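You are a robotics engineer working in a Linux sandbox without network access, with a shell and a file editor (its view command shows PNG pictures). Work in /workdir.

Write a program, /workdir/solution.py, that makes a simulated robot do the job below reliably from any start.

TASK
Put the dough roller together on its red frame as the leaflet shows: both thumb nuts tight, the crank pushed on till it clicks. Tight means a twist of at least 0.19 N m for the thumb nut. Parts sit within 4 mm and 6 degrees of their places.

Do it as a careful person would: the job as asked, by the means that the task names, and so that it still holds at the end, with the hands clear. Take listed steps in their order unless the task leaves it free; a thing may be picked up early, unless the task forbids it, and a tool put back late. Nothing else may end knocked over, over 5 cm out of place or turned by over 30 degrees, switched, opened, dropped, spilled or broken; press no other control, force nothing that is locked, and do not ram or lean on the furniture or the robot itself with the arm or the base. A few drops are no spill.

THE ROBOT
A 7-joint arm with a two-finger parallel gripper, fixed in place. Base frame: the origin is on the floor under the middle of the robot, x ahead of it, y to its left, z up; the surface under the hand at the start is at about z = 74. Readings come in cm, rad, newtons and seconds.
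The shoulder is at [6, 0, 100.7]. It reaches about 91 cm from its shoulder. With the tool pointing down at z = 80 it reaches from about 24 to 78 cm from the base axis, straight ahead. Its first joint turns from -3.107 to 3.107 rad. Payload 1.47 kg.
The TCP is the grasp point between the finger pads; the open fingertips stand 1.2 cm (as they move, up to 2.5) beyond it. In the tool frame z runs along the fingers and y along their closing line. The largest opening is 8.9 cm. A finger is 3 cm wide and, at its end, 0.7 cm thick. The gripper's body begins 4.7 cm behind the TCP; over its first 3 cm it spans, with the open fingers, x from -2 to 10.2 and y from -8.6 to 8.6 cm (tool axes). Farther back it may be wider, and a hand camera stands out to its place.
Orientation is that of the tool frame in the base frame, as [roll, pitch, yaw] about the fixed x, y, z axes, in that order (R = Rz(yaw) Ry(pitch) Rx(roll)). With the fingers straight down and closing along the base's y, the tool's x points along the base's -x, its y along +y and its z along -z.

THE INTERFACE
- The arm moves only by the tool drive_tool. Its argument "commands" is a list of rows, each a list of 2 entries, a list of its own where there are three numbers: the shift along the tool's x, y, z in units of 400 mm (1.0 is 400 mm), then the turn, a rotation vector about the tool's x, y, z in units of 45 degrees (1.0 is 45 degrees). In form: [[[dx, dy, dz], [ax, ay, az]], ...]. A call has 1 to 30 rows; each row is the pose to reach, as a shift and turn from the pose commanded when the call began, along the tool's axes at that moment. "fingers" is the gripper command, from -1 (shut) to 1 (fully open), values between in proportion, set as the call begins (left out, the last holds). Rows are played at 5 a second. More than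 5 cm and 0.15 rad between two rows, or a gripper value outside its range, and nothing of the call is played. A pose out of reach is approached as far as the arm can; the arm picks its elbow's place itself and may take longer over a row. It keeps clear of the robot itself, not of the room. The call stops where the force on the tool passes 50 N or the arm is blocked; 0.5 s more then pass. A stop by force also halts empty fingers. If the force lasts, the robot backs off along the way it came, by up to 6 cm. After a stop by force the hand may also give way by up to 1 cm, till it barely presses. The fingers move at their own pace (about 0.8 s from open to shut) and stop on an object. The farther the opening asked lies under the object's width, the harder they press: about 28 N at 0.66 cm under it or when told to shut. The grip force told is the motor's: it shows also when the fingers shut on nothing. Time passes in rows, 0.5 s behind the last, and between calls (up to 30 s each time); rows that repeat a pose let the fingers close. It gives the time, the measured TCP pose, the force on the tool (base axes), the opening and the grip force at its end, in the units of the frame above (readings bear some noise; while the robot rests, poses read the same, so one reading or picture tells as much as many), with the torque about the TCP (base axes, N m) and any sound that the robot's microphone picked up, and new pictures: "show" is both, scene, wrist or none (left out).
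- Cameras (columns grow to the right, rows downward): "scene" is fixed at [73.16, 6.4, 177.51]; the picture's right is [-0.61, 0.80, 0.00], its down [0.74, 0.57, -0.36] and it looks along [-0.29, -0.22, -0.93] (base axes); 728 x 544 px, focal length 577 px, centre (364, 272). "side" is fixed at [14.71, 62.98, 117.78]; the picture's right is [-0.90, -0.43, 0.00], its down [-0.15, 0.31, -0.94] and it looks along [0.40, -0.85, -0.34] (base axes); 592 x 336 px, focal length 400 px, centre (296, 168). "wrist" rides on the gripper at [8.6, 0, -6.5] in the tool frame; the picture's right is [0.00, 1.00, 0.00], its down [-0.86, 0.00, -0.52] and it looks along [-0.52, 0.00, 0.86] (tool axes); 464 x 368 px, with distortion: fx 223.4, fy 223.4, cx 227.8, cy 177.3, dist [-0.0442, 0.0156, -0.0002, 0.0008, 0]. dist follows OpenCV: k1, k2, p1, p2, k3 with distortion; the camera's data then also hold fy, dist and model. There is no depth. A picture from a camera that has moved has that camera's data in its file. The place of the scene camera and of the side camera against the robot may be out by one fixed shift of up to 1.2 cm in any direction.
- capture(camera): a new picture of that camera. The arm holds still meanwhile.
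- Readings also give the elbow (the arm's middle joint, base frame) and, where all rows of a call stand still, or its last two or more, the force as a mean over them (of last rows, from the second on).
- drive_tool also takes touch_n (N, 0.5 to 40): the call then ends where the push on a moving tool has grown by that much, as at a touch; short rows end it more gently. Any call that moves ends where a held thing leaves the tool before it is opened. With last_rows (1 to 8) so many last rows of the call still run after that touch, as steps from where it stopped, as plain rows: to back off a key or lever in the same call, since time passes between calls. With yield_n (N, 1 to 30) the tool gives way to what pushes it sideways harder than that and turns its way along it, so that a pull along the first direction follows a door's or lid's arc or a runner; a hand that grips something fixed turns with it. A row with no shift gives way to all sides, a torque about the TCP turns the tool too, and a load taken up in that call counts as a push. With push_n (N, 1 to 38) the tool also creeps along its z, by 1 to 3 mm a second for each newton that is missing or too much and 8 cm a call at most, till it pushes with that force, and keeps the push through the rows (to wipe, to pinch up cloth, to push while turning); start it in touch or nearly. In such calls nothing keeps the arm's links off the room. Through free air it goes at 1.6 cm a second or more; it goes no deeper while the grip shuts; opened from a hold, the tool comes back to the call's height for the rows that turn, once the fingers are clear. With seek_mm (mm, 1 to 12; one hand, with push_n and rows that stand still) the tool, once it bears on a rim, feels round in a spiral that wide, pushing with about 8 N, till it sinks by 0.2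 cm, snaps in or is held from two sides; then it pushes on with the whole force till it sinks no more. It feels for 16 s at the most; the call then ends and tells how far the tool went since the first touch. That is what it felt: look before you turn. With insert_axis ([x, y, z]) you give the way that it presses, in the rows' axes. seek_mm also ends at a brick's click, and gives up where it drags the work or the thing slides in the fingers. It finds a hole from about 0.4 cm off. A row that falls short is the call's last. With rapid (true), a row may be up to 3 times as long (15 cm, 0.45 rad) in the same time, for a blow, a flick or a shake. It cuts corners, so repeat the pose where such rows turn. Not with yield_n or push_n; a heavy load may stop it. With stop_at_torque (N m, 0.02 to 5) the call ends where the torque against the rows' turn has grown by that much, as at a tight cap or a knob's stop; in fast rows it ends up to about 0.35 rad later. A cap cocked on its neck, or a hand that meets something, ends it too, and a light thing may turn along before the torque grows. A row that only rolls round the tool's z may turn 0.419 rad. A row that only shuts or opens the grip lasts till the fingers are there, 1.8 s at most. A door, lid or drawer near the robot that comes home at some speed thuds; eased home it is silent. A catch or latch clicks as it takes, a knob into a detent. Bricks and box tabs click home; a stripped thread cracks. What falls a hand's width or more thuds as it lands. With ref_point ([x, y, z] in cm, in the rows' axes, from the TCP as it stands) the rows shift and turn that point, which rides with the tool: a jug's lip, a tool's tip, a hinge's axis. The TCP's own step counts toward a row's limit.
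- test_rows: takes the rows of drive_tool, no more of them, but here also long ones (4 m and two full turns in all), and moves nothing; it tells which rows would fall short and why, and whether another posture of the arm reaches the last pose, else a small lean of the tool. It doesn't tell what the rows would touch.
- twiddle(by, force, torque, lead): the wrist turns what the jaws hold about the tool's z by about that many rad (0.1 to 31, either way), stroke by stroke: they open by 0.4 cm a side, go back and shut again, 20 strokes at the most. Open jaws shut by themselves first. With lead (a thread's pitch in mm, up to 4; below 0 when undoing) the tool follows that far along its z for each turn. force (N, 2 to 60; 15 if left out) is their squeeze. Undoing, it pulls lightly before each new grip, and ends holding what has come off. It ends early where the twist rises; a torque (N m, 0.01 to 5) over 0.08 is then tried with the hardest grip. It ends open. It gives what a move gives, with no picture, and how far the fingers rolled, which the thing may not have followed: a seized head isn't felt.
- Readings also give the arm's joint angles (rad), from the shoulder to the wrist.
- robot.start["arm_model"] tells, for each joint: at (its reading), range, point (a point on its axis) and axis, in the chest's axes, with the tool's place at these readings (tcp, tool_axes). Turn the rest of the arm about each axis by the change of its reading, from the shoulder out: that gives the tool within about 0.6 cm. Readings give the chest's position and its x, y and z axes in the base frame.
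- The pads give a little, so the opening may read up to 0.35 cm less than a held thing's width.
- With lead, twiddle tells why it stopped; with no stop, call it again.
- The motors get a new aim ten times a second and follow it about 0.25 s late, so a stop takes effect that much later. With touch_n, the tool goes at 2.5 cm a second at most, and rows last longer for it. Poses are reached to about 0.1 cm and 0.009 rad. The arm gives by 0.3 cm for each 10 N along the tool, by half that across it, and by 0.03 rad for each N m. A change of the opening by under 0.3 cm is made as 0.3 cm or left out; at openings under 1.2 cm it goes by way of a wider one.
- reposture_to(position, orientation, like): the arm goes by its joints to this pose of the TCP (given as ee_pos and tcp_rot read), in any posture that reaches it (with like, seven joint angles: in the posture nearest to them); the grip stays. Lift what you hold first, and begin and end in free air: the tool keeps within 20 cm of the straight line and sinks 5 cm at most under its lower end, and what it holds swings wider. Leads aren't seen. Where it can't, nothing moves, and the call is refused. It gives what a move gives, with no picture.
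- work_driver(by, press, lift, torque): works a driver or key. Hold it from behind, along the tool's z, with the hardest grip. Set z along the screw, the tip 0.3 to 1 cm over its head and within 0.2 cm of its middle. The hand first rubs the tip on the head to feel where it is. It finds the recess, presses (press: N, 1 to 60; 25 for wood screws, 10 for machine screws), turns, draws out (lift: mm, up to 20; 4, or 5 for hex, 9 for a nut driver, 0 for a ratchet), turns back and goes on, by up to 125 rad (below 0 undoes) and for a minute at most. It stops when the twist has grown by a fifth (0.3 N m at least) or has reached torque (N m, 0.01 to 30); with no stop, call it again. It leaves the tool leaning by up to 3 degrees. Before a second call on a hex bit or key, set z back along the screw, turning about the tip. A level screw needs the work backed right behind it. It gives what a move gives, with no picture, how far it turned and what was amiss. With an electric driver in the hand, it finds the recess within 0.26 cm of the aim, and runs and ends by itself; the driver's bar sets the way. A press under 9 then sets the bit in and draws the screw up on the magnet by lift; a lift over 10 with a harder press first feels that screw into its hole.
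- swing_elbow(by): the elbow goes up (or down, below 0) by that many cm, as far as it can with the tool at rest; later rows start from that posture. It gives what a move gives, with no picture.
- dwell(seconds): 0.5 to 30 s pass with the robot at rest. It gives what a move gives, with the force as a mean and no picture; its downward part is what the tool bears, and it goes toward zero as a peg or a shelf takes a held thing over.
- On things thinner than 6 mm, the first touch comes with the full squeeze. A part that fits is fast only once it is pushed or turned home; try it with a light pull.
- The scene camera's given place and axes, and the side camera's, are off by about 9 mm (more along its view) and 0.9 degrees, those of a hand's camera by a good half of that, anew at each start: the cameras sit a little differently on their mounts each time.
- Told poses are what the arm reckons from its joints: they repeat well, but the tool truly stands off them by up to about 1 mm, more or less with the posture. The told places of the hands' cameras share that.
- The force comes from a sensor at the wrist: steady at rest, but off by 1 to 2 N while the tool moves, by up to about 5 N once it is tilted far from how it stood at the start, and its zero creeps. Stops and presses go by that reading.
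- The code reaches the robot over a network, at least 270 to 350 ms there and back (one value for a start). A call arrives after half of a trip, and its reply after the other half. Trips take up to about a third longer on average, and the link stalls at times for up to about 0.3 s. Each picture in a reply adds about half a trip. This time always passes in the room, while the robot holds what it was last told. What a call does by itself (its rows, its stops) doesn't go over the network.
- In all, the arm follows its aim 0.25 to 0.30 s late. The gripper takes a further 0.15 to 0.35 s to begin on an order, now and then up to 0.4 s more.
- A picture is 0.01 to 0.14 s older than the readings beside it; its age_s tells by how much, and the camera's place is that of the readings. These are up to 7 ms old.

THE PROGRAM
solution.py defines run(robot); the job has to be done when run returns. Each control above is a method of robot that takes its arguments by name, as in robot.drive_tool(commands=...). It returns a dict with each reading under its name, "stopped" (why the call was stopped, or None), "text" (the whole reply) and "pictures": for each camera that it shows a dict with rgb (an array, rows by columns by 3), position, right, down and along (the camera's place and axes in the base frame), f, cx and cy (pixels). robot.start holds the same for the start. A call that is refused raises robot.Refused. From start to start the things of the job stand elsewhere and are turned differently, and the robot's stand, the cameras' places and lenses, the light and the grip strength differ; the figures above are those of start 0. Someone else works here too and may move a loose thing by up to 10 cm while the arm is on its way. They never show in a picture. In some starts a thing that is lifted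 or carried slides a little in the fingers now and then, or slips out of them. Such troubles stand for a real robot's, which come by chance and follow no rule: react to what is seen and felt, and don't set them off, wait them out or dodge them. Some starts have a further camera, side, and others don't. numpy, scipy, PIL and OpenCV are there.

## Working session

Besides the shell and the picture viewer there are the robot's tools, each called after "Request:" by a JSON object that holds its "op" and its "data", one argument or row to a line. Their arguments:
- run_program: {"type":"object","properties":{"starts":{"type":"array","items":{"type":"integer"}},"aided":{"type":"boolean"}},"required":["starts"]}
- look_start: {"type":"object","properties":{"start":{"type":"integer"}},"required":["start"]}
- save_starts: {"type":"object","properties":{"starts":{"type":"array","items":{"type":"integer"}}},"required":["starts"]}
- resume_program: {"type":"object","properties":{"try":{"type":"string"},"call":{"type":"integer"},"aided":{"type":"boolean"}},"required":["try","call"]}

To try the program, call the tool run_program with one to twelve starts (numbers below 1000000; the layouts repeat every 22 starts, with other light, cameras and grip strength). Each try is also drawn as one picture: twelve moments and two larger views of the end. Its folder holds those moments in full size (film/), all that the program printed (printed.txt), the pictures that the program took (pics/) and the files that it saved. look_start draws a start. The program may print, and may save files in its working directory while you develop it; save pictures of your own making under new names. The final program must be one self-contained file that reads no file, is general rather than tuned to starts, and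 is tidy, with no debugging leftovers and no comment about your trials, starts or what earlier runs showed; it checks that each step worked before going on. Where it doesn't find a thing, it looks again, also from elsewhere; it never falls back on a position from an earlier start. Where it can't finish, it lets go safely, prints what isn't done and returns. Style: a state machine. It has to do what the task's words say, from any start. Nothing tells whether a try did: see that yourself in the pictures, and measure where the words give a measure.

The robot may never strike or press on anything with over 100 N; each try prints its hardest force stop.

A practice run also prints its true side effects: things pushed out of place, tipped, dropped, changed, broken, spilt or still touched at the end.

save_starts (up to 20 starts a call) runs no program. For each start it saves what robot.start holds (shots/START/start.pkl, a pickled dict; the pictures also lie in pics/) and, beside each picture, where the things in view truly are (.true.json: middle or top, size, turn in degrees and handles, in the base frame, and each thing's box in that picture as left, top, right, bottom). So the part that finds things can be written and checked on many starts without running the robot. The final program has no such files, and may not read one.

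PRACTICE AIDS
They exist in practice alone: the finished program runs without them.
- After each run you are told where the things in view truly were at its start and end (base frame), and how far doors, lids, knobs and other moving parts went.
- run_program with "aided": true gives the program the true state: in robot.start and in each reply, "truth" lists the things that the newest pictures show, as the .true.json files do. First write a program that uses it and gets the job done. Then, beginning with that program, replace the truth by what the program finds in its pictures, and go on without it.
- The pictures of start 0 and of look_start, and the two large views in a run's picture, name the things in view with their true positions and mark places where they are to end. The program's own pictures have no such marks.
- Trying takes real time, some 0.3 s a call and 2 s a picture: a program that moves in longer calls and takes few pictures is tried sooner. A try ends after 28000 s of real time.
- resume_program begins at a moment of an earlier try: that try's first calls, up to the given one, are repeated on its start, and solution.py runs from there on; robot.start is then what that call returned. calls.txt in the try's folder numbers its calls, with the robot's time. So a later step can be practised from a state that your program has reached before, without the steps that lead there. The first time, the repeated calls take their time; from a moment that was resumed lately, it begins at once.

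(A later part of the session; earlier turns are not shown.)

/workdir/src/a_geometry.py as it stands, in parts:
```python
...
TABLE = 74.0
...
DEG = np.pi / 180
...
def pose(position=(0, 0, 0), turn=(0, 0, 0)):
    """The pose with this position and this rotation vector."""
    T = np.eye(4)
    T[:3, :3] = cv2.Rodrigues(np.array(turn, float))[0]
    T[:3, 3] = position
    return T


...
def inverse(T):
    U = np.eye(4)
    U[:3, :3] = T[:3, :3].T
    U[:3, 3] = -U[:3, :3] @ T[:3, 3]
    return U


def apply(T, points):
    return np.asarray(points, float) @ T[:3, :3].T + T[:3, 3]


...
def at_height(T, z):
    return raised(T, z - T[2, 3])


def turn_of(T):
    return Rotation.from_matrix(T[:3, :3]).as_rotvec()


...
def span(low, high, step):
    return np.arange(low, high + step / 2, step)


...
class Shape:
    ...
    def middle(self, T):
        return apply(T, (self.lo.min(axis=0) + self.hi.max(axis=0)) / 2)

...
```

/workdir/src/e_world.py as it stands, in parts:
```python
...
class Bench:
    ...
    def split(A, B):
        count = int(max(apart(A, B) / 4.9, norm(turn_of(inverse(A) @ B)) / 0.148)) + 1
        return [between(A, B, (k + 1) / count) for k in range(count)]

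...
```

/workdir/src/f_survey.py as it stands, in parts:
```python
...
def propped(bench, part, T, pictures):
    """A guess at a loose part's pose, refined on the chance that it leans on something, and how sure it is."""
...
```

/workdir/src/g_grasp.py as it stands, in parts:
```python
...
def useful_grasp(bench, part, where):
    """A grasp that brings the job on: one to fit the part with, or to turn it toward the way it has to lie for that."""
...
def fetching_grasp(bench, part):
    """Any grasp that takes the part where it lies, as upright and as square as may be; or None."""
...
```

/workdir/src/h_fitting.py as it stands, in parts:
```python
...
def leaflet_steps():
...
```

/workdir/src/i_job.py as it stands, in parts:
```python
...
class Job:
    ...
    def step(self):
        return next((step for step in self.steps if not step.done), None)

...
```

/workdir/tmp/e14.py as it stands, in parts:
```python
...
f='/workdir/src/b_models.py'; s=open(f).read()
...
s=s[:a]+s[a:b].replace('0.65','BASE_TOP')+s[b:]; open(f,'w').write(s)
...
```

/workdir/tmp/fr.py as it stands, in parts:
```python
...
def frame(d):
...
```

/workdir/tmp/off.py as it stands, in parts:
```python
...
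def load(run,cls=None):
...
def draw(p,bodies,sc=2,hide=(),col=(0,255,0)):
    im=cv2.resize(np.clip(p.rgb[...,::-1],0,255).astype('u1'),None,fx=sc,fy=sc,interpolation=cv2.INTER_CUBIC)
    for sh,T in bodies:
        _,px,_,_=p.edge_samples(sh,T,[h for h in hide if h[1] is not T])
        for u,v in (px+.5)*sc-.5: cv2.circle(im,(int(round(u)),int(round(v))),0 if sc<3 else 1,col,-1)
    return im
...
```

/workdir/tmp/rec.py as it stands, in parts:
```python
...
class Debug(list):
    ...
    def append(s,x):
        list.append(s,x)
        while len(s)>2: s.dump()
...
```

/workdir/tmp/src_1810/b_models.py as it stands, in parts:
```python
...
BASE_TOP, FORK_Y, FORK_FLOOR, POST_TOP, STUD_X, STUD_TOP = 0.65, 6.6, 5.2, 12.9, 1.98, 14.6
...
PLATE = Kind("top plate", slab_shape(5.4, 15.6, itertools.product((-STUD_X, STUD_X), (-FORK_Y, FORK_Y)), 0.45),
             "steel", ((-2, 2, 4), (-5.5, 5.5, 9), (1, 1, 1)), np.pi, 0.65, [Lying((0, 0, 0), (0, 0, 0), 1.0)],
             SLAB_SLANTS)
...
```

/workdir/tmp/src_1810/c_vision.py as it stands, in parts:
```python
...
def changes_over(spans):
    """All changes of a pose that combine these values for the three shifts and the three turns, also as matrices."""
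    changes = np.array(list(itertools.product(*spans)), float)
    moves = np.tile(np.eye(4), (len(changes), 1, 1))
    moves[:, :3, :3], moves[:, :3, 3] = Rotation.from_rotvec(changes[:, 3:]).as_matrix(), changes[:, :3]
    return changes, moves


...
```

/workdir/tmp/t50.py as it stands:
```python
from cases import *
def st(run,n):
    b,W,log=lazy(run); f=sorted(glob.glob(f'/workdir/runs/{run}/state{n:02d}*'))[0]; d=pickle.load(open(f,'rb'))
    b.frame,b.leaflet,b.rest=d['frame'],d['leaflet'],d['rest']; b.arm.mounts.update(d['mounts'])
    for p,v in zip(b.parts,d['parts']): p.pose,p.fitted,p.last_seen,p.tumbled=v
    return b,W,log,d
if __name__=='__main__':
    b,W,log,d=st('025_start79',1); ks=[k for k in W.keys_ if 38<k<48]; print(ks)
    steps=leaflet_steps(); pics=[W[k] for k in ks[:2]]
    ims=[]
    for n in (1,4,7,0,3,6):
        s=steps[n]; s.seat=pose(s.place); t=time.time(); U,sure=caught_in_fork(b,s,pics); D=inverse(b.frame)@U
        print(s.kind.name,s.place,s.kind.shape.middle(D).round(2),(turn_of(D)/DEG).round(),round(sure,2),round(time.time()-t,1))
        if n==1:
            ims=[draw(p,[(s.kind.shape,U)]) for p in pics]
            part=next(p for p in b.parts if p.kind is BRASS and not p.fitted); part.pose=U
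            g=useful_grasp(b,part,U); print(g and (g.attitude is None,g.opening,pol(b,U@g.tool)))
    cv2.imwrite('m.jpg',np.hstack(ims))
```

```bash
cd /workdir; F='lowered|^  frame|took|hold|  leads [a-z -]* $'; echo == 90; grep -v -E "$F" runs/026_start90/out.txt | cut -c1-190 | head -42; echo == 87;  grep -v -E "$F" runs/026_start87/out.txt | cut -c1-190 | awk '/^top plate/{f=1} f' | head -40
```

```text
== 90
  find brass bea 0.65 [ 56.5 -37.5  74. ]
  find spacer bl 0.71 [ 55.9 -30.9  74. ]
brass bearing block # 7 t 26.9 fit [-37.  63.  83. 153.   0.   0.] 3.4
DROP brass bearing block 20 23 [-0.  -6.6 13.5]
setback: the part has left the fingers
  lost at [-0.  -6.6 13.6] # 15
  seated [ 0.21 -0.13  1.91] [-0.2 -0.5 -1.2] sure 0.42
  seated [-0.24  0.17  0.87] [ 0.2 -0.7 -2.3] sure 0.35
setback: the brass bearing block is not on its seat
  leads brass bea [ 67.  -23.3  76.4]L1=0.02
  leads brass bea [55.4 -8.7 75.6]L2=0.08 [ 66.9 -23.3  76.4]L1=0.02
  leads brass bea [55.9 -5.5 75.6]L1=0.61
  make brass bea [56.7 -2.1 75.6]L3=0.25 [52.3 -7.9 75. ]L1=0.13 [56.9 -1.8 75.6]L1=0.12 [0.0, 0.13, 0.16, 0.25]
  leads brass bea [55.9 -5.5 75.6]L1=0.37 [58.6 -1.  76.2]L2=0.09
  leads brass bea [50.1 30.  76.4]L2=0.06 [47.8 28.1 75.8]L1=0.03
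  leads brass bea [48.5 28.6 75.7]L3=0.29
  leads brass bea [48.8 31.4 76.4]L2=0.09
  leads brass bea [ 67.4 -27.4  77. ]L2=0.11
setback: the brass bearing block is not to be seen
  leads brass bea [53.9 -0.4 75.6]L3=0.36
  make brass bea [56.1 -2.3 75.6]L1=0.20 [56.6 -2.8 75.6]L3=0.19 [56.6 -2.9 76.2]L2=0.15 [0.13, 0.2, 0.15, 0.19]
  leads brass bea [53.4  0.6 75.6]L1=0.05
  leads brass bea [62.6 -0.4 76.2]L2=0.29
  leads brass bea [54.6 -1.5 75.6]L1=0.74 [54.5  0.6 75.6]L1=0.05
  see feed boar moved 0.16 sure 0.67
  leads brass bea [58.9 -1.2 76.2]L2=0.30
  leads brass bea [ 60.9 -24.1  77. ]L2=0.04
  leads brass bea [49.6 31.  75.7]L3=0.13 [56.2 47.  75.6]L2=0.03
  see spacer bl moved 0.10 sure 0.65
  see spacer bl moved 0.05 sure 0.69
  leads brass bea [ 62.1 -28.3  76.4]L1=0.07
  leads brass bea [ 67.8 -30.3  76.4]L1=0.17 [ 66.8 -28.8  76.4]L1=0.10
setback: the brass bearing block is not to be seen
Not done: brass bearing block, brass bearing block, long-axled roller, spacer block, spacer block, short-axled roller, top block, top block, feed board, feed board, top plate, thumb nut, thu
TRUTH FAILED brass bearing block [([-0.1, -6.7, 6.4], -90.0, 90, [1.9, 3.2, 1.8]), ([12.2, -28.3, 0.9], 133.0, 0, [1.9, 3.2, 1.8])]
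FAILED brass bearing block
feed board # 67 t 392.2 move [-17.  40.  83.  37. -21. -16.] 6.5
DROP feed board 3 22 [-13.6 -16.8   7.7]
setback: the part has left the fingers
  lost at [-13.6 -16.8   7.7] # 75
  see spacer bl moved 0.31 sure 1.15
  leads feed boar [ 43.9 -12.6  74.5]L0=0.72 [ 45.6 -15.2  76.5]L1=0.43 [ 48.8 -15.   76.5]L1=0.43
== 87
top plate # 309 t 988.0 fit [ 13.  38.  82. 259.   0.   0.] 6.9
setback: the part has left the fingers
  lost at [ 0.  -0.  16.6] # 315
  seated [1.23 0.31 0.1 ] [3.3 5.1 1.8] sure 0.42
  seated [1.11 0.01 0.98] [-3.7 -9.  -0.8] sure 0.28
setback: the top plate is not on its seat
  leads top plate [63.  -9.7 88.8]L0=0.39 [ 76.3 -10.4  74.5]L0=0.21 [54.3 -6.7 82.9]L0=0.20
  make top plate [67.4 -8.4 88.7]L0t=0.20 [52.9 -9.4 85. ]L0t=0.20 [55.7 -8.4 85. ]L0t=0.19 [0.2]
  leads top plate [67.5 -8.4 88.8]L0=0.17 [78.8 -6.4 82.9]L0=0.14 [59.6 -2.  75.2]L0=0.13
  leads top plate [76.7 -9.9 74.5]L0=0.24 [80.5 -8.3 74.5]L0=0.19 [ 81.  -12.6  74.5]L0=0.17
  leads top plate [68.3 -9.8 88.8]L0=0.20 [77.8 -3.4 82.9]L0=0.14 [ 85.3 -20.1  74.5]L0=0.12
  leads top plate [ 61.  -13.6  88.8]L0=0.06 [56.1 -6.2 82.9]L0=0.06 [ 58.9 -16.7  82.9]L0=0.05
  leads top plate [50.  -5.8 74.5]L0=0.09 [55.9 -9.  82.9]L0=0.08 [ 60.7 -10.1  88.8]L0=0.06
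  leads top plate [75.  31.  74.5]L0=0.27 [78.9 31.  74.5]L0=0.24 [69.7 31.  74.5]L0=0.22
  leads top plate [73.5 31.  74.5]L0=0.21 [67.4 31.1 74.5]L0=0.19 [78.4 31.  74.5]L0=0.17
  leads top plate [58.5 26.4 74.5]L0=0.18 [71.3 14.2 75.3]L0=0.12 [49.8 19.9 74.5]L0=0.11
  leads top plate [65.7 33.1 74.5]L0=0.20 [72.2 18.4 75.3]L0=0.16 [72.8 11.4 75.3]L0=0.12
  leads top plate [ 65.3 -30.1  75.9]L0=0.11 [ 50.3 -65.1  74.5]L0=0.00 [ 45.  -65.1  74.5]L0=0.00
  leads top plate [ 66.3 -32.7  75.9]L0=0.06 [ 50.3 -65.1  74.5]L0=0.00 [ 56.7 -65.4  74.5]L0=0.00
  leads top plate [ 80.2 -29.8  75.9]L0=0.16 [ 82.7 -64.9  74.5]L0=0.00 [ 77.3 -64.9  74.5]L0=0.00
  leads top plate [ 69.5 -33.   75.9]L0=0.05 [ 76.1 -32.5  75.9]L0=0.03 [ 84.1 -66.3  74.5]L0=0.00
setback: the top plate is not to be seen
  leads top plate [67.2 -8.4 88.8]L0=0.27 [78.6 -7.6 82.9]L0=0.20 [ 78.6 -13.1  82.9]L0=0.19
  leads top plate [67.2 -8.4 88.8]L0=0.22 [57.3 -6.3 75.2]L0=0.16 [ 57.3 -11.6  75.2]L0=0.15
  make top plate [59.  -5.8 85. ]L0t=0.30 [58.7 -6.3 85.1]L0t=0.29 [58.7 -5.3 84.9]L0t=0.28 [0.3]
  leads top plate [ 85.  -21.8  74.5]L0=0.21 [ 73.9 -19.   75.2]L0=0.19 [ 79.  -13.8  74.5]L0=0.16
  leads top plate [ 85.2 -21.4  74.5]L0=0.12 [ 71.6 -26.   75.9]L0=0.10 [ 85.3 -17.1  74.5]L0=0.09
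  leads top plate [ 70.8 -22.2  75.9]L0=0.25 [ 65.1 -25.8  75.9]L0=0.19 [48.7 -7.4 74.5]L0=0.18
  leads top plate [ 60.9 -12.4  88.8]L0=0.06 [57.  -9.4 82.9]L0=0.06 [ 57.7 -13.1  75.2]L0=0.06
  leads top plate [67.4 30.8 74.5]L0=0.32 [73.5 30.5 74.5]L0=0.30 [73.   2.6 75.2]L0=0.15
  make top plate [72.  37.7 76.7]L0t=0.59 [75.3 37.  77.6]L0t=0.50 [71.9 37.3 78.6]L0t=0.46 [0.59]
  make top plate [83.1 44.8 76.4]L0t=0.66 [80.1 46.7 77.3]L0t=0.53 [82.3 47.6 76.2]L0t=0.35 [0.66]
setback: there is no way to take the top plate
Not done: top plate, thumb nut, thumb nut, crank
FAILED top plate
crank # 359 t 1301.0 move [-21.  70.  83. 211.   0.   0.] 3.4
  put 2.22
  put 1.80
  put 0.62
crank # 374 t 1334.4 fit [-37.  69.  83.  91.   0.   0.] 3.2
```

```bash
cd /workdir; F='lowered|^  frame|took|hold|  leads [a-z -]* $'; echo == 88;  grep -v -E "$F" runs/026_start88/out.txt | cut -c1-190 | awk '/^feed board/{f=1} f' | grep -B32 -A2 -m1 "^FAILED"; echo ...; grep -v -E "$F" runs/026_start88/out.txt | cut -c1-190 | awk '/^crank/{f=1} f' | head -30
```

```text
== 88
  seated [0.27 0.44 0.51] [ 0.1 -0.5 -0.1] sure 0.17
setback: the feed board is not on its seat
  leads feed boar [49.1 -6.6 85. ]L1=0.36 [ 49.2 -10.6  85. ]L1=0.32 [55.3 -8.3 88.8]L0=0.27
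  make feed boar [53.1 -2.1 77.2]L1=0.20 [52.5 -1.7 79.9]L3=0.17 [54.6 -1.6 76.5]L1=0.17 [0.1, 0.2, 0.16, 0.17]
  make feed boar [ 58.8 -14.4  77.2]L1=0.48 [ 58.8 -13.3  77.2]L1=0.48 [ 58.8 -13.3  77.2]L1=0.45 [0.09, 0.48, 0.41, 0.41]
  leads feed boar [ 58.7 -13.4  77.2]L1=0.37 [ 51.3 -26.2  76.5]L1=0.21 [ 55.1 -27.   76.5]L1=0.18
  make feed boar [ 58.7 -13.4  77.2]L1=0.42 [ 58.8 -13.4  77.4]L1=0.30 [ 52.  -23.3  79.9]L3=0.19 [0.1, 0.42, 0.15, 0.19]
  make feed boar [ 58.9 -16.4  77.1]L1t=0.62 [ 58.7 -15.5  77.2]L1=0.57 [ 58.7 -17.2  77.2]L1=0.44 [0.13, 0.62, 0.14, 0.16]
  make feed boar [ 58.6 -13.4  77.2]L1=0.61 [ 57.  -13.3  76.8]L1t=0.58 [ 58.6 -13.4  77.2]L1=0.52 [0.22, 0.61, 0.14, 0.2]
setback: there is no way to take the feed board
  make feed boar [ 52.2 -22.5  79.2]L3=0.46 [ 52.2 -22.5  79.2]L3=0.30 [ 50.1 -22.4  76.5]L1=0.26 [0.07, 0.26, 0.46, 0.46]
  leads feed boar [ 58.6 -13.4  77.2]L1=0.55 [69.7 -5.9 79.2]L3=0.24 [ 65.2 -13.   90.8]L1=0.23
  make feed boar [ 58.7 -13.4  77.2]L1=0.46 [ 58.7 -13.4  77.2]L1=0.35 [ 53.4 -22.6  85. ]L1=0.20 [0.12, 0.46, 0.13, 0.15]
  leads feed boar [ 58.7 -13.4  77.2]L1=0.56 [ 36.5 -10.5  79.2]L3=0.19 [41.8 -1.  79.2]L2=0.14
  make feed boar [43.8 -3.3 87.7]L2=0.17 [44.2 -3.5 87.7]L3=0.13 [43.7 -2.3 79.2]L2=0.13 [0.08, 0.1, 0.17, 0.13]
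  leads feed boar [ 78.  -25.2  77.9]L1=0.23 [ 78.  -28.4  77.9]L1=0.17 [ 77.6 -22.5  80.6]L3=0.15
  leads feed boar [ 58.7 -13.4  77.2]L1=0.53 [63.2 -9.5 79.2]L2=0.12 [ 76.  -23.7  75.9]L0=0.11
  leads feed boar [ 35.4 -11.3  76.5]L1=0.20 [ 47.4 -16.7  90.8]L1=0.16 [ 33.3 -14.4  74.5]L0=0.14
  leads feed boar [ 47.5 -13.7  77.2]L1=0.11 [ 27.  -17.7  79.2]L2=0.07 [ 27.1 -12.7  79.2]L2=0.07
  leads feed boar [68.3 18.2 76.5]L1=0.31 [64.5 18.6 75.5]L0=0.29 [62.5 30.9 76.5]L1=0.29
  make feed boar [66.1 18.1 77.5]L1=0.38 [66.1 18.2 77.5]L1=0.31 [66.6 19.6 77.5]L1=0.30 [0.25, 0.38, 0.27, 0.25]
  leads feed boar [62.4 30.9 76.5]L1=0.22 [48.7  4.7 80. ]L2=0.18 [59.7 -8.1 77.2]L1=0.15
  make feed boar [59.7 30.7 76.7]L1t=0.32 [59.  30.6 76.7]L1t=0.28 [63.9 33.5 76.4]L1t=0.28 [0.14, 0.32, 0.18, 0.13]
  leads feed boar [25.2 14.3 76.5]L1=0.28 [25.1 20.3 76.5]L1=0.28 [60.8 15.8 75.5]L0=0.21
  leads feed boar [52.9 30.6 76.5]L1=0.28 [24.1  9.5 79.2]L2=0.13 [55.5 23.8 77.5]L1=0.12
  make feed boar [47.7 37.4 76.4]L1t=0.40 [47.1 37.4 76.1]L1t=0.30 [49.4 36.4 76.5]L1=0.29 [0.23, 0.4, 0.13, 0.13]
  leads feed boar [ 69.7 -39.6  80.6]L2=0.19 [ 68.2 -39.1  76.5]L1=0.16 [ 66.1 -37.2  77.9]L1=0.13
  leads feed boar [ 63.7 -36.1  77.9]L1=0.11 [ 85.8 -42.1  79.2]L2=0.09 [ 67.1 -67.6  79.2]L2=0.07
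  leads feed boar [ 47.8 -55.2  76.5]L1=0.15 [ 31.9 -56.9  79.2]L3=0.14 [ 40.5 -53.2  74.5]L0=0.07
  leads feed boar [ 36.5 -61.5  79.2]L3=0.13 [ 34.1 -33.6  74.5]L0=0.08 [ 28.6 -64.2  79.2]L2=0.07
setback: the feed board is not to be seen
Not done: feed board, top plate, thumb nut, thumb nut, crank
FAILED feed board
top plate # 272 t 1187.0 fit [ 16.  59.  82. 233.   0.   0.] 6.9
DROP top plate 16 27 [-15.1  -0.5  17.1]
...
crank # 370 t 1707.9 move [-25.  71.  83. 215.   0.   0.] 3.4
  put 0.08
crank # 379 t 1729.4 fit [-26.  70.  83.  91.   0.   0.] 3.2
DROP crank 18 23 [  0.  -13.4   6.9]
setback: the part has left the fingers
  lost at [  0.  -13.4   6.9] # 387
  leads crank [ 63.8 -24.7  74.9]L0=0.54 [ 60.5 -24.   74.9]L1=0.53 [ 65.6 -26.4  74.9]L1=0.49
  make crank [ 60.6 -24.   75.3]L1t=0.91 [ 60.5 -24.   74.9]L1=0.55 [ 64.4 -25.5  74.9]L1=0.49 [0.43, 0.91]
crank # 392 t 1771.0 fit [-26.  62.  83. 196.  -3.   9.] 2.4
TRUTH take crank [([5.0, -10.8, 1.3], -101.0, 90, [6.2, 1.8, 5.2])]
setback: the fingers met something on their way down
  make crank [ 60.7 -24.   75.3]L1t=0.86 [ 60.6 -23.9  74.9]L1=0.53 [ 64.4 -25.4  74.9]L1=0.50 [0.4, 0.86]
crank # 398 t 1792.3 move [-26.  62.  83.  16.  -1.   9.] 3.2
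setback: no free way
DROP crank 8 8 [ 4.5 -8.3 20.9]
setback: the part has left the fingers
  lost at [ 4.5 -8.3 20.9] # 406
  leads crank [ 55.7 -19.2  74.9]L1=0.43 [ 51.  -17.4  88.8]L0=0.38 [ 48.5 -20.1  88.8]L1=0.32
  make crank [ 48.9 -24.5  74.9]L1=0.41 [ 50.7 -19.3  75.6]L0=0.17 [ 55.2 -25.9  74.9]L0=0.16 [0.17, 0.41]
Traceback (most recent call last):
  File "solution.py", line 2327, in run
    job=Job(robot); harness(job)
                    ~~~~~~~^^^^^
  File "solution.py", line 2313, in harness
    job.run(state); step=job.step
    ~~~~~~~^^^^^^^
  File "solution.py", line 2089, in run
    state = state()
  File "solution.py", line 2119, in search
    seek(self.bench, self.part, self.setbacks)
```

```bash
cd /workdir; grep -v -E "lowered|  leads [a-z -]* $" runs/026_start88/out.txt | cut -c1-190 | awk '/^feed board/{f=1} f' | grep -B16 -m1 "board is not on its seat"; ls runs/026_start87/state*; cd tmp; cat > t51.py <<'E'
from t50 import *
b,W,log,d=st('026_start87',10); nc=np.cumsum([l[0]!='capture' for l in log]); ks=[k for k in W.keys_ if 315<nc[k-1]<326]; print(ks)
for t in log[ks[0]-1][2]['truth']:
    if 'plate' in t['name']: print(t, apply(inverse(b.frame),t['centre']))
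ims=[draw(W[k],[],1) for k in ks[:6]]
while len(ims)<6: ims.append(0*ims[0])
cv2.imwrite('m.jpg',np.vstack([np.hstack(ims[:3]),np.hstack(ims[3:])]))
E
python3 t51.py
```

```text
  hold [-0.   -0.03 -0.  ] [-0.1 -0.   0.1] sure 0.22 w 1.0
  frame [0.   0.02] -0.06
  slide [-0.02 -0.   -0.1 ] [-0.   0.3  0. ] sure 0.86 frame 0.65 [0.63 0.84]
  pulled [-0.01  0.19 -0.05] F [ 0.4  1.8 -1.7] w 1.0 False
  seated [-0.02  0.16  0.07] [-0.4  0.4  0.2] sure 0.98
feed board # 194 t 581.5 move [-21.  66.  83.  39.  11.   9.] 6.5
  took [-0.13  0.02] sure 0.89 w 5.0
  hold [-0.06 -0.24  0.03] [ 0.  -0.   0.1] sure 1.03 w 5.0
  put -0.19
feed board # 204 t 616.7 fit [-28.  63.  92. 180.  15.   0.] 2.5
  hold [-0.    0.02 -0.  ] [ 0.1  0.  -0.2] sure 0.39 w 1.0
  frame [-0.13 -0.1 ] -0.05
  slide [-0.03 -0.   -0.09] [ 0. -0.  0.] sure 0.82 frame 0.71 [0.58 0.94]
  pulled [-0.01  0.2   0.51] F [ 0.1  1.9 -2.2] w 1.0 False
  seated [0.27 0.43 0.54] [ 0.3 -0.5 -0.2] sure 0.27
  seated [0.27 0.44 0.51] [ 0.1 -0.5 -0.1] sure 0.17
setback: the feed board is not on its seat
runs/026_start87/state01_18.pkl
runs/026_start87/state02_87.pkl
runs/026_start87/state03_99.pkl
runs/026_start87/state04_111.pkl
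runs/026_start87/state05_126.pkl
runs/026_start87/state06_138.pkl
runs/026_start87/state07_152.pkl
runs/026_start87/state08_176.pkl
runs/026_start87/state09_241.pkl
runs/026_start87/state10_309.pkl
runs/026_start87/state14_385.pkl
[320, 321, 322, 323, 324, 325, 326, 327]
{'name': 'top plate', 'centre': [67.4, -8.2, 88.6], 'size': [15.6, 5.4, 1.0], 'yaw': 94.0, 'tilt': 14, 'foot_top_z': [86.9, 90.4]} [ 1.615  0.438 14.6  ]
```

View /workdir/tmp/m.jpg

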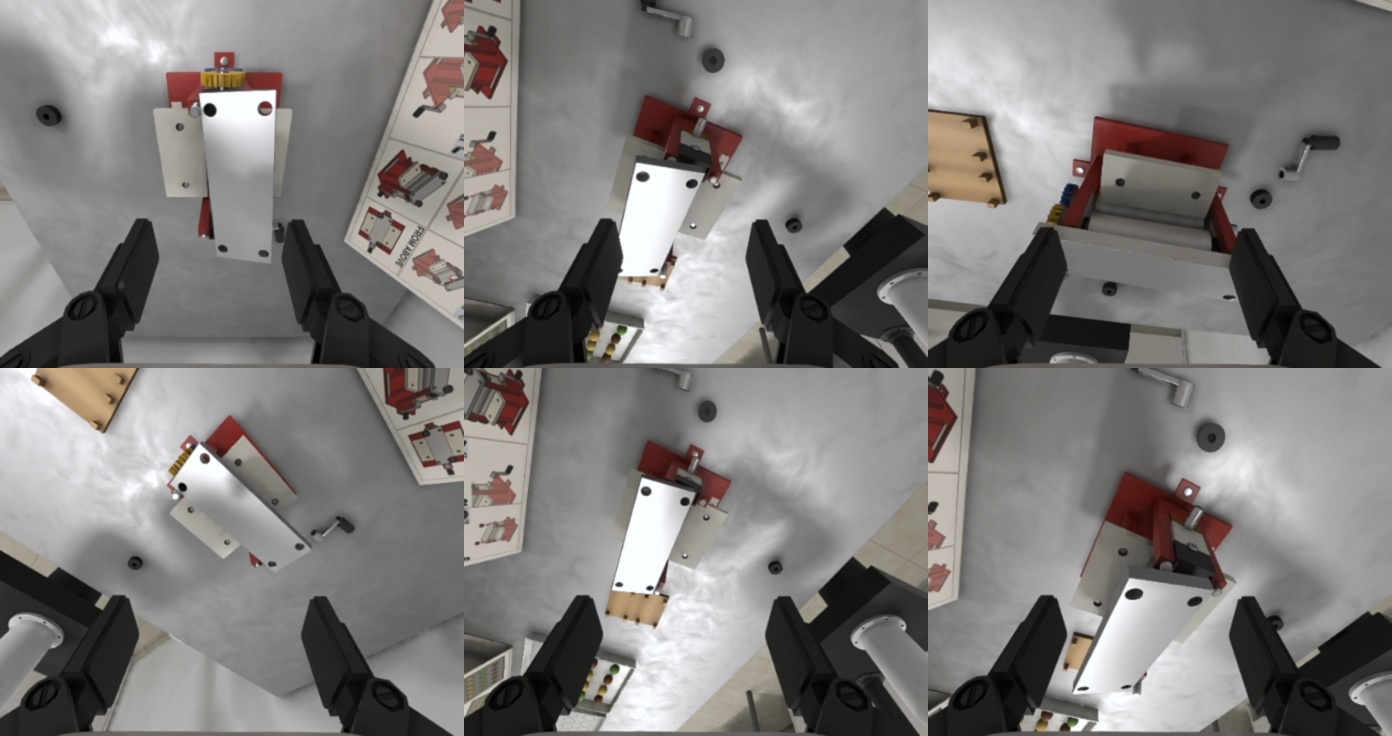

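```bash
cd /workdir; grep -A12 "feed board # 204" runs/026_start88/out.txt | cut -c1-150; grep -h -B1 "pulled" runs/02[1-6]_start*/out.txt runs/019*/out.txt | grep -v "^--" | paste - - | python3 -c "
import sys,re,numpy as np
R=[]
for l in sys.stdin:
    v=[np.array(x.split(),float) for x in re.findall(r'\[(.*?)\]',l)]
    if len(v)==4: R.append((v[0][2],*v[1],*v[2],*v[3],l.strip().endswith('True')))
R=np.array(R); np.set_printoptions(suppress=True,linewidth=150,precision=2); print(len(R)); o=np.argsort(-R[:,0]); print(R[o[:12]]); print(np.percentile(R,[5,50,95],axis=0))
"; cd tmp; cat > t52.py <<'E'
from t50 import *
b,W,log,d=st('026_start88',9); nc=np.cumsum([l[0]!='capture' for l in log]); 
for i,l in enumerate(log):
    if 206<nc[i]<224 and 'ee_pos' in l[2]:
        r=l[2]; print(nc[i],i+1,len(l[1].get('commands',[])),{k:v for k,v in l[1].items() if k!='commands'},apply(inverse(b.frame),r['ee_pos']).round(2),r['contact_force'],r['opening'],(r['stopped'] or '')[:40],[(apply(inverse(b.frame),t['centre']).round(2),t['yaw'],t['tilt']) for t in r.get('truth',[]) if 'board' in t['name'] and t['centre'][0]>56])
E
python3 t52.py
```

```text
feed board # 204 t 616.7 fit [-28.  63.  92. 180.  15.   0.] 2.5
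  hold [-0.    0.02 -0.  ] [ 0.1  0.  -0.2] sure 0.39 w 1.0
  frame [-0.13 -0.1 ] -0.05
  slide [-0.03 -0.   -0.09] [ 0. -0.  0.] sure 0.82 frame 0.71 [0.58 0.94]
  lowered [-0.07 -0.    0.53] want -0.05 F [ 0.   3.  -1.7]
  pulled [-0.01  0.2   0.51] F [ 0.1  1.9 -2.2] w 1.0 False
  seated [0.27 0.43 0.54] [ 0.3 -0.5 -0.2] sure 0.27
  seated [0.27 0.44 0.51] [ 0.1 -0.5 -0.1] sure 0.17
setback: the feed board is not on its seat
  leads feed boar [49.1 -6.6 85. ]L1=0.36 [ 49.2 -10.6  85. ]L1=0.32 [55.3 -8.3 88.8]L0=0.27
  make feed boar [53.1 -2.1 77.2]L1=0.20 [52.5 -1.7 79.9]L3=0.17 [54.6 -1.6 76.5]L1=0.17 [0.1, 0.2, 0.16, 0.17]
  make feed boar [ 58.8 -14.4  77.2]L1=0.48 [ 58.8 -13.3  77.2]L1=0.48 [ 58.8 -13.3  77.2]L1=0.45 [0.09, 0.48, 0.41, 0.41]
  leads feed boar [ 58.7 -13.4  77.2]L1=0.37 [ 51.3 -26.2  76.5]L1=0.21 [ 55.1 -27.   76.5]L1=0.18
70
[[ 0.53  0.    3.   -1.7  -0.01  0.2   0.51  0.1   1.9  -2.2   0.  ]
 [ 0.36  0.    1.2   0.    0.1   0.2   0.33  0.6   0.1  -0.6   0.  ]
 [ 0.2  -2.6   1.1   0.8   0.01  0.61  0.27 -2.3   1.1   1.4   1.  ]
 [ 0.06 -0.9   1.7   0.7  -0.02  0.17  0.03 -0.6  -0.2   0.6   0.  ]
 [ 0.05 -1.3   1.9  -0.4   0.06  0.17  0.06 -1.6  -1.3  -0.4   0.  ]
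 [ 0.05 -0.5   2.2   2.1   0.02  0.15 -0.02  0.    1.1   0.7   0.  ]
 [ 0.04 -0.2  -0.8  -0.9   0.01  0.18  0.02 -0.1  -2.2  -1.2   0.  ]
 [ 0.04  0.4   0.3   0.2  -0.03  0.13  0.07  0.4  -0.3   0.    0.  ]
 [ 0.04 -1.8   0.6   1.2  -0.03  0.19 -0.02 -1.5  -0.7  -0.1   0.  ]
 [ 0.04  0.3   0.3   1.5   0.05  0.16 -0.09  0.1  -0.7   0.5   0.  ]
 [ 0.04 -0.1   1.    1.   -0.    0.11 -0.    0.3  -0.2   0.6   0.  ]
 [ 0.03 -0.6  -0.4   0.3  -0.05  0.13  0.03 -0.6  -1.4   0.2   0.  ]]
[[-0.07 -2.46 -0.55 -1.98 -0.05  0.07 -0.1  -2.52 -1.66 -2.2   0.  ]
 [-0.01 -0.1   0.8   0.4  -0.    0.15 -0.03  0.   -0.5   0.    0.  ]
 [ 0.06  1.1   2.91  2.32  0.08  0.2   0.07  1.05  1.36  1.61  0.  ]]
207 208 11 {'fingers': -0.4382022471910113} [  5.67 -16.78  16.24] [-0.6, 0.6, -0.7] 2.48  [(array([  5.32, -16.63,   5.2 ]), -119.0, 90)]
208 209 8 {'touch_n': 4} [  5.66 -16.83  12.22] [-0.5, 0.7, -0.3] 2.48  [(array([  5.32, -16.63,   5.2 ]), -119.0, 90)]
209 210 5 {'show': 'none', 'fingers': -1.0} [  5.66 -16.82  12.2 ] [-0.4, 0.5, 0.0] 1.0  [(array([  5.32, -16.63,   5.2 ]), 14.0, 90)]
210 211 2 {} [  5.63 -16.78  16.14] [0.0, 1.1, -0.8] 1.0  [(array([  5.32, -16.53,   9.2 ]), -25.0, 90)]
211 212 16 {} [14.14 -1.27 17.06] [-0.3, 2.9, -2.4] 1.0  [(array([13.17, -7.48, 14.  ]), 85.0, 26)]
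212 213 16 {'show': 'wrist'} [ 7.96  6.72 10.8 ] [-0.1, 2.5, -1.7] 1.0  [(array([ 7.51, -0.14,  9.9 ]), 90.0, 7)]
213 215 4 {'touch_n': 4} [ 4.89  6.65 10.56] [-0.1, 2.6, -2.1] 1.0  [(array([ 4.41, -0.33,  9.7 ]), 90.0, 7)]
214 216 1 {} [ 4.96  6.56 10.51] [0.1, 2.4, -2.1] 1.0  [(array([ 4.51, -0.33,  9.7 ]), 90.0, 7)]
215 217 1 {} [ 4.9   6.63 10.43] [0.0, 2.4, -2.2] 1.0  [(array([ 4.41, -0.33,  9.5 ]), 90.0, 7)]
216 218 1 {} [ 4.9   6.58 10.52] [-0.1, 2.6, -2.1] 1.0  [(array([ 4.51, -0.33,  9.7 ]), 91.0, 7)]
217 219 3 {'touch_n': 4} [4.84 6.61 9.8 ] [0.0, 3.0, -1.7] 1.0 stopped in row 3: the force on the tool  [(array([ 4.51, -0.33,  9.  ]), 91.0, 7)]
218 220 6 {'touch_n': 3.5} [4.9  6.81 9.78] [0.1, 1.9, -2.2] 1.0 stopped in row 6: the force on the tool  [(array([ 4.51, -0.13,  8.9 ]), 91.0, 7)]
219 221 1 {'show': 'wrist'} [4.89 6.66 9.74] [-0.2, 3.1, -1.9] 1.0  [(array([ 4.51, -0.23,  8.9 ]), 91.0, 7)]
220 222 5 {'fingers': -0.5955056179775281} [4.87 6.65 9.73] [0.0, 2.3, -1.8] 1.8  [(array([ 4.51, -0.23,  8.4 ]), 91.0, 8)]
221 223 10 {} [ 4.15  9.07 19.04] [-0.5, 2.3, -1.2] 1.8  [(array([ 3.21, -0.02,  3.3 ]), 90.0, 90)]
222 224 18 {'show': 'wrist', 'fingers': 0.5730337078651684} [-1.85 -0.02 20.46] [-0.7, -0.4, -0.3] 7.0  [(array([ 3.21, -0.02,  3.3 ]), 90.0, 90)]
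223 225 10 {'show': 'wrist', 'fingers': 0.5730337078651684} [ 5.12 -6.58 20.44] [-0.4, -0.1, -0.4] 7.0  [(array([ 3.21, -0.02,  3.3 ]), 90.0, 90)]
```

```bash
cd /workdir; grep -l -E "pulled \[ *0\.1 +0\.2 +0\.33" runs/0*/out.txt | while read f; do echo $f; grep -B6 -A5 -E "pulled \[ *0\.1 +0\.2 +0\.33" $f | cut -c1-140; done; grep -l -E "pulled .*True" runs/02*/out.txt | while read f; do echo $f; grep -B6 -A9 -E "pulled .*True" $f | cut -c1-140; done; cd tmp; cat > t53.py <<'E'
from t50 import *
# true board place while hooked, against the true frame
rows=[]
for run in sorted(os.listdir('/workdir/runs')):
    if run[:3] not in ('021','023','025','026'): continue
    try: st_,log=pickle.load(open(f'/workdir/runs/{run}/log.pkl','rb'))
    except Exception: continue
    fs=sorted(glob.glob(f'/workdir/runs/{run}/state*'))
    if not fs: continue
    F=pickle.load(open(fs[0],'rb'))['frame']
    fr=[l.strip() for l,m in zip(open(f'/workdir/runs/{run}/out.txt'),list(open(f'/workdir/runs/{run}/out.txt'))[1:]) if l.startswith('  frame') and m.startswith('  slide')]
    n=0
    for i,l in enumerate(log):
        if l[1].get('touch_n')==3.5:
            tb=lambda r:[apply(inverse(F),t['centre']) for t in r.get('truth',[]) if 'board' in t['name']]
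            side=np.sign(apply(inverse(F),l[2]['ee_pos'])[0])
            pre=[p for p in tb(log[i-2][2]) if p[0]*side>0 and 9<p[2]<10.2 and abs(p[1])<1]
            end=[p for m in log[i+3:i+8] for p in tb(m[2]) if p[0]*side>0 and abs(p[2]-7.9)<0.15 and abs(p[1])<.5]
            if pre: print(run[2:],int(side),pre[0].round(2),(pre[0]-end[-1]).round(2) if end else None,fr[n] if n<len(fr) else '')
            n+=1
E
python3 t53.py
```

```text
runs/025_start83/out.txt
  put -0.08
feed board # 426 t 1569.9 fit [-60.  53.  92. 180.  15.   0.] 2.5
  hold [ 0.   -0.05  0.  ] [-0.1  0.   0.1] sure 0.34 w 1.0
  frame [-0.07  0.  ] 0.02
  slide [ 0.14 -0.   -0.12] [ 0.  -0.4 -0. ] sure 0.76 frame 0.72 [0.59 0.79]
  lowered [ 0.13 -0.01  0.36] want -0.05 F [0.  1.2 0. ]
  pulled [0.1  0.2  0.33] F [ 0.6  0.1 -0.6] w 1.0 False
  seated [0.03 0.07 0.1 ] [ 0.5 -0.5  0.1] sure 0.83
feed board # 444 t 1617.9 move [-25.  69.  82. 158.   0.   0.] 6.5
  see feed boar moved 0.06 sure 0.69
  took [-0.08  0.05] sure 0.86 w 5.0
  hold [ 0.01 -0.02 -0.03] [ 0.1 -0.1  0.1] sure 0.86 w 5.0
runs/021_start57/out.txt
  hold [-0.14 -0.08  0.27] [ 0.1  0.  -0.1] sure 1.02 w 5.04
feed board # 206 t 1087.7 fit [ 14.  65.  92. 181.  15.   0.] 2.5
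  hold [-0.  0. -0.] [-0.1 -0.  -0.3] sure 0.28 w 0.99
  frame [-0.1  -0.08] -0.03
  slide [-0.12  0.   -0.08] [-0.   0.5  0. ] sure 0.84 frame 0.64 [0.61 0.86]
  lowered [-0.01  0.03  0.2 ] want -0.05 F [-2.6  1.1  0.8]
  pulled [0.01 0.61 0.27] F [-2.3  1.1  1.4] w 1.04 True
setback: the feed board does not go on its pin
  hold [-0.    0.07 -0.  ] [-0.4 -0.   0.2] sure 0.21 w 0.99
  frame [-0.14 -0.08] -0.03
  slide [-0.12  0.    0.07] [-0.   0.9  0. ] sure 0.80 frame 0.64 [0.58 0.88]
  lowered [ 0.06  0.02 -0.06] want -0.05 F [-1.8  1.3  0.2]
  pulled [ 0.06  0.02 -0.06] F [-1.9  0.9  0.4] w 0.99 False
  seated [-0.09  0.04  0.09] [ 0.8 -0.6  0.1] sure 1.13
top plate # 232 t 1155.0 fit [ 26.  70.  82. 207.   0.   0.] 6.9
  took [0.07 0.2 ] sure 0.86 w 5.4
1_start54 -1 [-4.53 -0.    9.8 ] [-0.1 -0.2  1.9] frame [-0.02  0.02] -0.13
1_start54 1 [ 4.37 -0.18  9.7 ] [-0.  -0.3  1.8] frame [-0.11 -0.06] -0.05
1_start55 -1 [-4.61 -0.16  9.7 ] [-0.  -0.3  1.8] frame [-0.09  0.03] -0.12
1_start55 1 [ 4.19 -0.2   9.7 ] [-0.  -0.3  1.8] frame [-0.13 -0.05] -0.03
1_start56 -1 [-4.45 -0.11  9.6 ] [ 0.1 -0.2  1.7] frame [-0.06 -0.  ] 0.06
1_start56 1 [ 4.15 -0.12  9.5 ] [-0.1 -0.2  1.6] frame [-0.17 -0.09] 0.00
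1_start57 1 [ 4.23 -0.19  9.7 ] None frame [-0.1  -0.08] -0.03
1_start57 1 [ 4.33 -0.19  9.7 ] [-0.  -0.1  1.8] frame [-0.14 -0.08] -0.03
3_start64 -1 [-4.38  0.03  9.5 ] None frame [-0.07 -0.  ] -0.13
3_start64 1 [ 4.31 -0.14  9.5 ] [-0.1 -0.3  1.6] frame [ 0.04 -0.03] 0.01
3_start65 -1 [-4.59 -0.16  9.6 ] [ 0.  -0.1  1.7] frame [-0.09  0.03] 0.20
3_start65 1 [ 4.01 -0.14  9.7 ] [-0.2 -0.1  1.8] frame [-0.12 -0.07] 0.01
3_start66 -1 [-4.29 -0.11  9.5 ] [-0.1 -0.3  1.6] frame [0.11 0.01] 0.18
3_start66 1 [4.6  0.13 9.5 ] [ 0.1 -0.1  1.6] frame [ 0.01 -0.03] 0.04
5_start76 -1 [-4.55 -0.16  9.7 ] [ 0.  -0.2  1.8] frame [-0.06 -0.04] 0.06
5_start76 1 [ 4.35 -0.12  9.5 ] [ 0.  -0.2  1.6] frame [-0.12 -0.03] 0.03
5_start77 -1 [-4.69 -0.19  9.6 ] [-0.1 -0.2  1.7] frame [-0.04  0.04] -0.18
5_start77 1 [ 4.21 -0.37  9.6 ] [-0.  -0.3  1.7] frame [-0.12 -0.08] -0.01
5_start78 -1 [-4.48 -0.18  9.7 ] [-0.1 -0.2  1.8] frame [-0.01  0.03] -0.04
5_start78 1 [ 4.32 -0.22  9.6 ] [-0.1 -0.2  1.7] frame [-0.12 -0.03] -0.02
5_start79 -1 [-4.51 -0.12  9.7 ] [ 0.1 -0.2  1.8] frame [-0.06  0.02] -0.11
5_start79 1 [ 4.19 -0.26  9.6 ] [-0.  -0.3  1.7] frame [-0.16 -0.07] -0.01
5_start80 -1 [-4.2  -0.11  9.4 ] [ 0.  -0.2  1.5] frame [ 0.05 -0.03] 0.02
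5_start80 1 [ 4.6  -0.19  9.6 ] [ 0.  -0.3  1.7] frame [-0.01 -0.02] 0.05
5_start81 -1 [-4.51 -0.21  9.6 ] [-0.1 -0.2  1.7] frame [-0.05  0.01] -0.01
5_start81 1 [ 4.39 -0.25  9.6 ] [-0.  -0.1  1.7] frame [-0.15 -0.06] 0.00
5_start83 -1 [-4.41 -0.27  9.7 ] [ 0.1 -0.1  1.8] frame [-0.07  0.  ] 0.02
5_start83 1 [ 4.49 -0.33  9.6 ] [ 0.2 -0.3  1.7] frame [-0.11  0.03] 0.06
6_start84 -1 [-4.19 -0.04  9.5 ] [ 0.1 -0.1  1.6] frame [-0.02  0.  ] 0.05
6_start84 1 [ 4.41 -0.11  9.7 ] [ 0.  -0.2  1.8] frame [-0.1  -0.02] 0.03
6_start85 -1 [-4.4  -0.02  9.5 ] [ 0.  -0.2  1.6] frame [-0.06 -0.01] 0.12
6_start85 1 [ 4.5  -0.02  9.6 ] [ 0.1 -0.2  1.7] frame [-0.13 -0.03] 0.01
6_start86 -1 [-4.66 -0.18  9.7 ] [-0.1 -0.3  1.8] frame [-0.06 -0.01] 0.06
6_start86 1 [ 4.14 -0.1   9.6 ] [-0.  -0.2  1.7] frame [-0.12 -0.03] 0.02
6_start87 -1 [-4.38 -0.    9.6 ] [ 0.  -0.2  1.7] frame [-0.05  0.01] 0.07
6_start87 1 [4.52 0.06 9.6 ] [ 0.2 -0.2  1.7] frame [-0.09 -0.  ] 0.05
6_start88 -1 [-4.29 -0.18  9.6 ] [-0.  -0.2  1.7] frame [0.   0.02] -0.06
6_start88 1 [ 4.51 -0.33  9.7 ] None frame [-0.13 -0.1 ] -0.05
6_start89 -1 [-4.51  0.05  9.6 ] [ 0.  -0.1  1.7] frame [-0.04  0.  ] 0.01
6_start89 1 [ 4.29 -0.03  9.6 ] [ 0.  -0.2  1.7] frame [-0.06 -0.03] 0.04
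6_start90 -1 [-4.42 -0.37  9.6 ] [ 0.  -0.2  1.7] frame [ 0.   -0.02] 0.12
6_start90 1 [ 4.28 -0.33  9.7 ] [ 0.  -0.2  1.8] frame [-0.08  0.03] 0.06
6_start91 -1 [-4.36 -0.09  9.6 ] [-0.1 -0.2  1.7] frame [ 0.04 -0.02] 0.21
6_start91 1 [ 4.54 -0.07  9.6 ] [ 0.  -0.2  1.7] frame [-0.09 -0.07] 0.03
```

```bash
cd /workdir/tmp; cat > t54.py <<'E'
from t50 import *
def astray(bench, step, part, pictures):
    kind=step.kind
    if kind is PLATE: spans=((-1.5,0,1.5),(0,),(STUD_TOP,),(-0.2,0,0.2),(-0.3,0,0.3),(0,))
    else: spans=((0,),(0,),span(-1,2,1)+POST_TOP,(0,),span(-0.9,0.9,0.3),(0,))
    base=at_height(bench.frame@step.seat,TABLE)
    res=[propped(bench,part,base@M@pose(-kind.anchor),pictures) for M in changes_over(spans)[1]]
    print(sorted([round(float(s),2) for _,s in res])[::-1][:10])
    return max(res,key=lambda f:f[1])
ims=[]
for run,n,ks,si in (('026_start87',10,(320,321),10),('025_start79',1,(43,44),1),('025_start79',11,None,10),('026_start90',None,None,0)):
    if n is None: continue
    b,W,log,d=st(run,n); s=leaflet_steps()[si]; s.seat=pose(s.place)
    if ks is None:
        nc=np.cumsum([l[0]!='capture' for l in log]); ks=[k for k in W.keys_ if nc[k-1]>162][:2]
    pics=[W[k] for k in ks]; part=next(p for p in b.parts if p.kind is s.kind and not p.fitted); part.pose=None
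    t=time.time(); U,sure=astray(b,s,part,pics); D=inverse(b.frame)@U
    print(run,s.kind.name,s.kind.shape.middle(D).round(2),(turn_of(D)/DEG).round(),round(sure,2),round(time.time()-t,1))
    ims.append(np.hstack([draw(p,[(s.kind.shape,U)],1) for p in pics])); part.pose=U
    g=useful_grasp(b,part,U) or fetching_grasp(b,part); print(g and (g.attitude is None,g.opening,pol(b,U@g.tool)))
cv2.imwrite('m.jpg',np.vstack(ims))
E
python3 t54.py
```

```text
[1.0, 1.0, 1.0, 1.0, 0.67, 0.67, 0.67, 0.45, 0.45, 0.19]
026_start87 top plate [ 1.59  0.27 14.65] [ -4. -14.   4.] 1.0 4.1
(True, np.float64(6.9), [61, 102, 14, -2])
[1.31, 1.31, 1.31, 1.3, 1.3, 1.3, 1.3, 0.48, 0.47, 0.29]
025_start79 brass bearing block [ 0.01  6.6  13.09] [ 0. 30. -0.] 1.31 4.8
(True, np.float64(3.4), [52, 171, -30, 5])
[0.91, 0.91, 0.91, 0.91, 0.91, 0.91, 0.91, 0.91, 0.91, 0.91]
025_start79 top plate [-0.16  0.02 14.26] [ 7. -0.  0.] 0.91 4.0
(True, np.float64(6.9), [50, 269, 0, 7])
```

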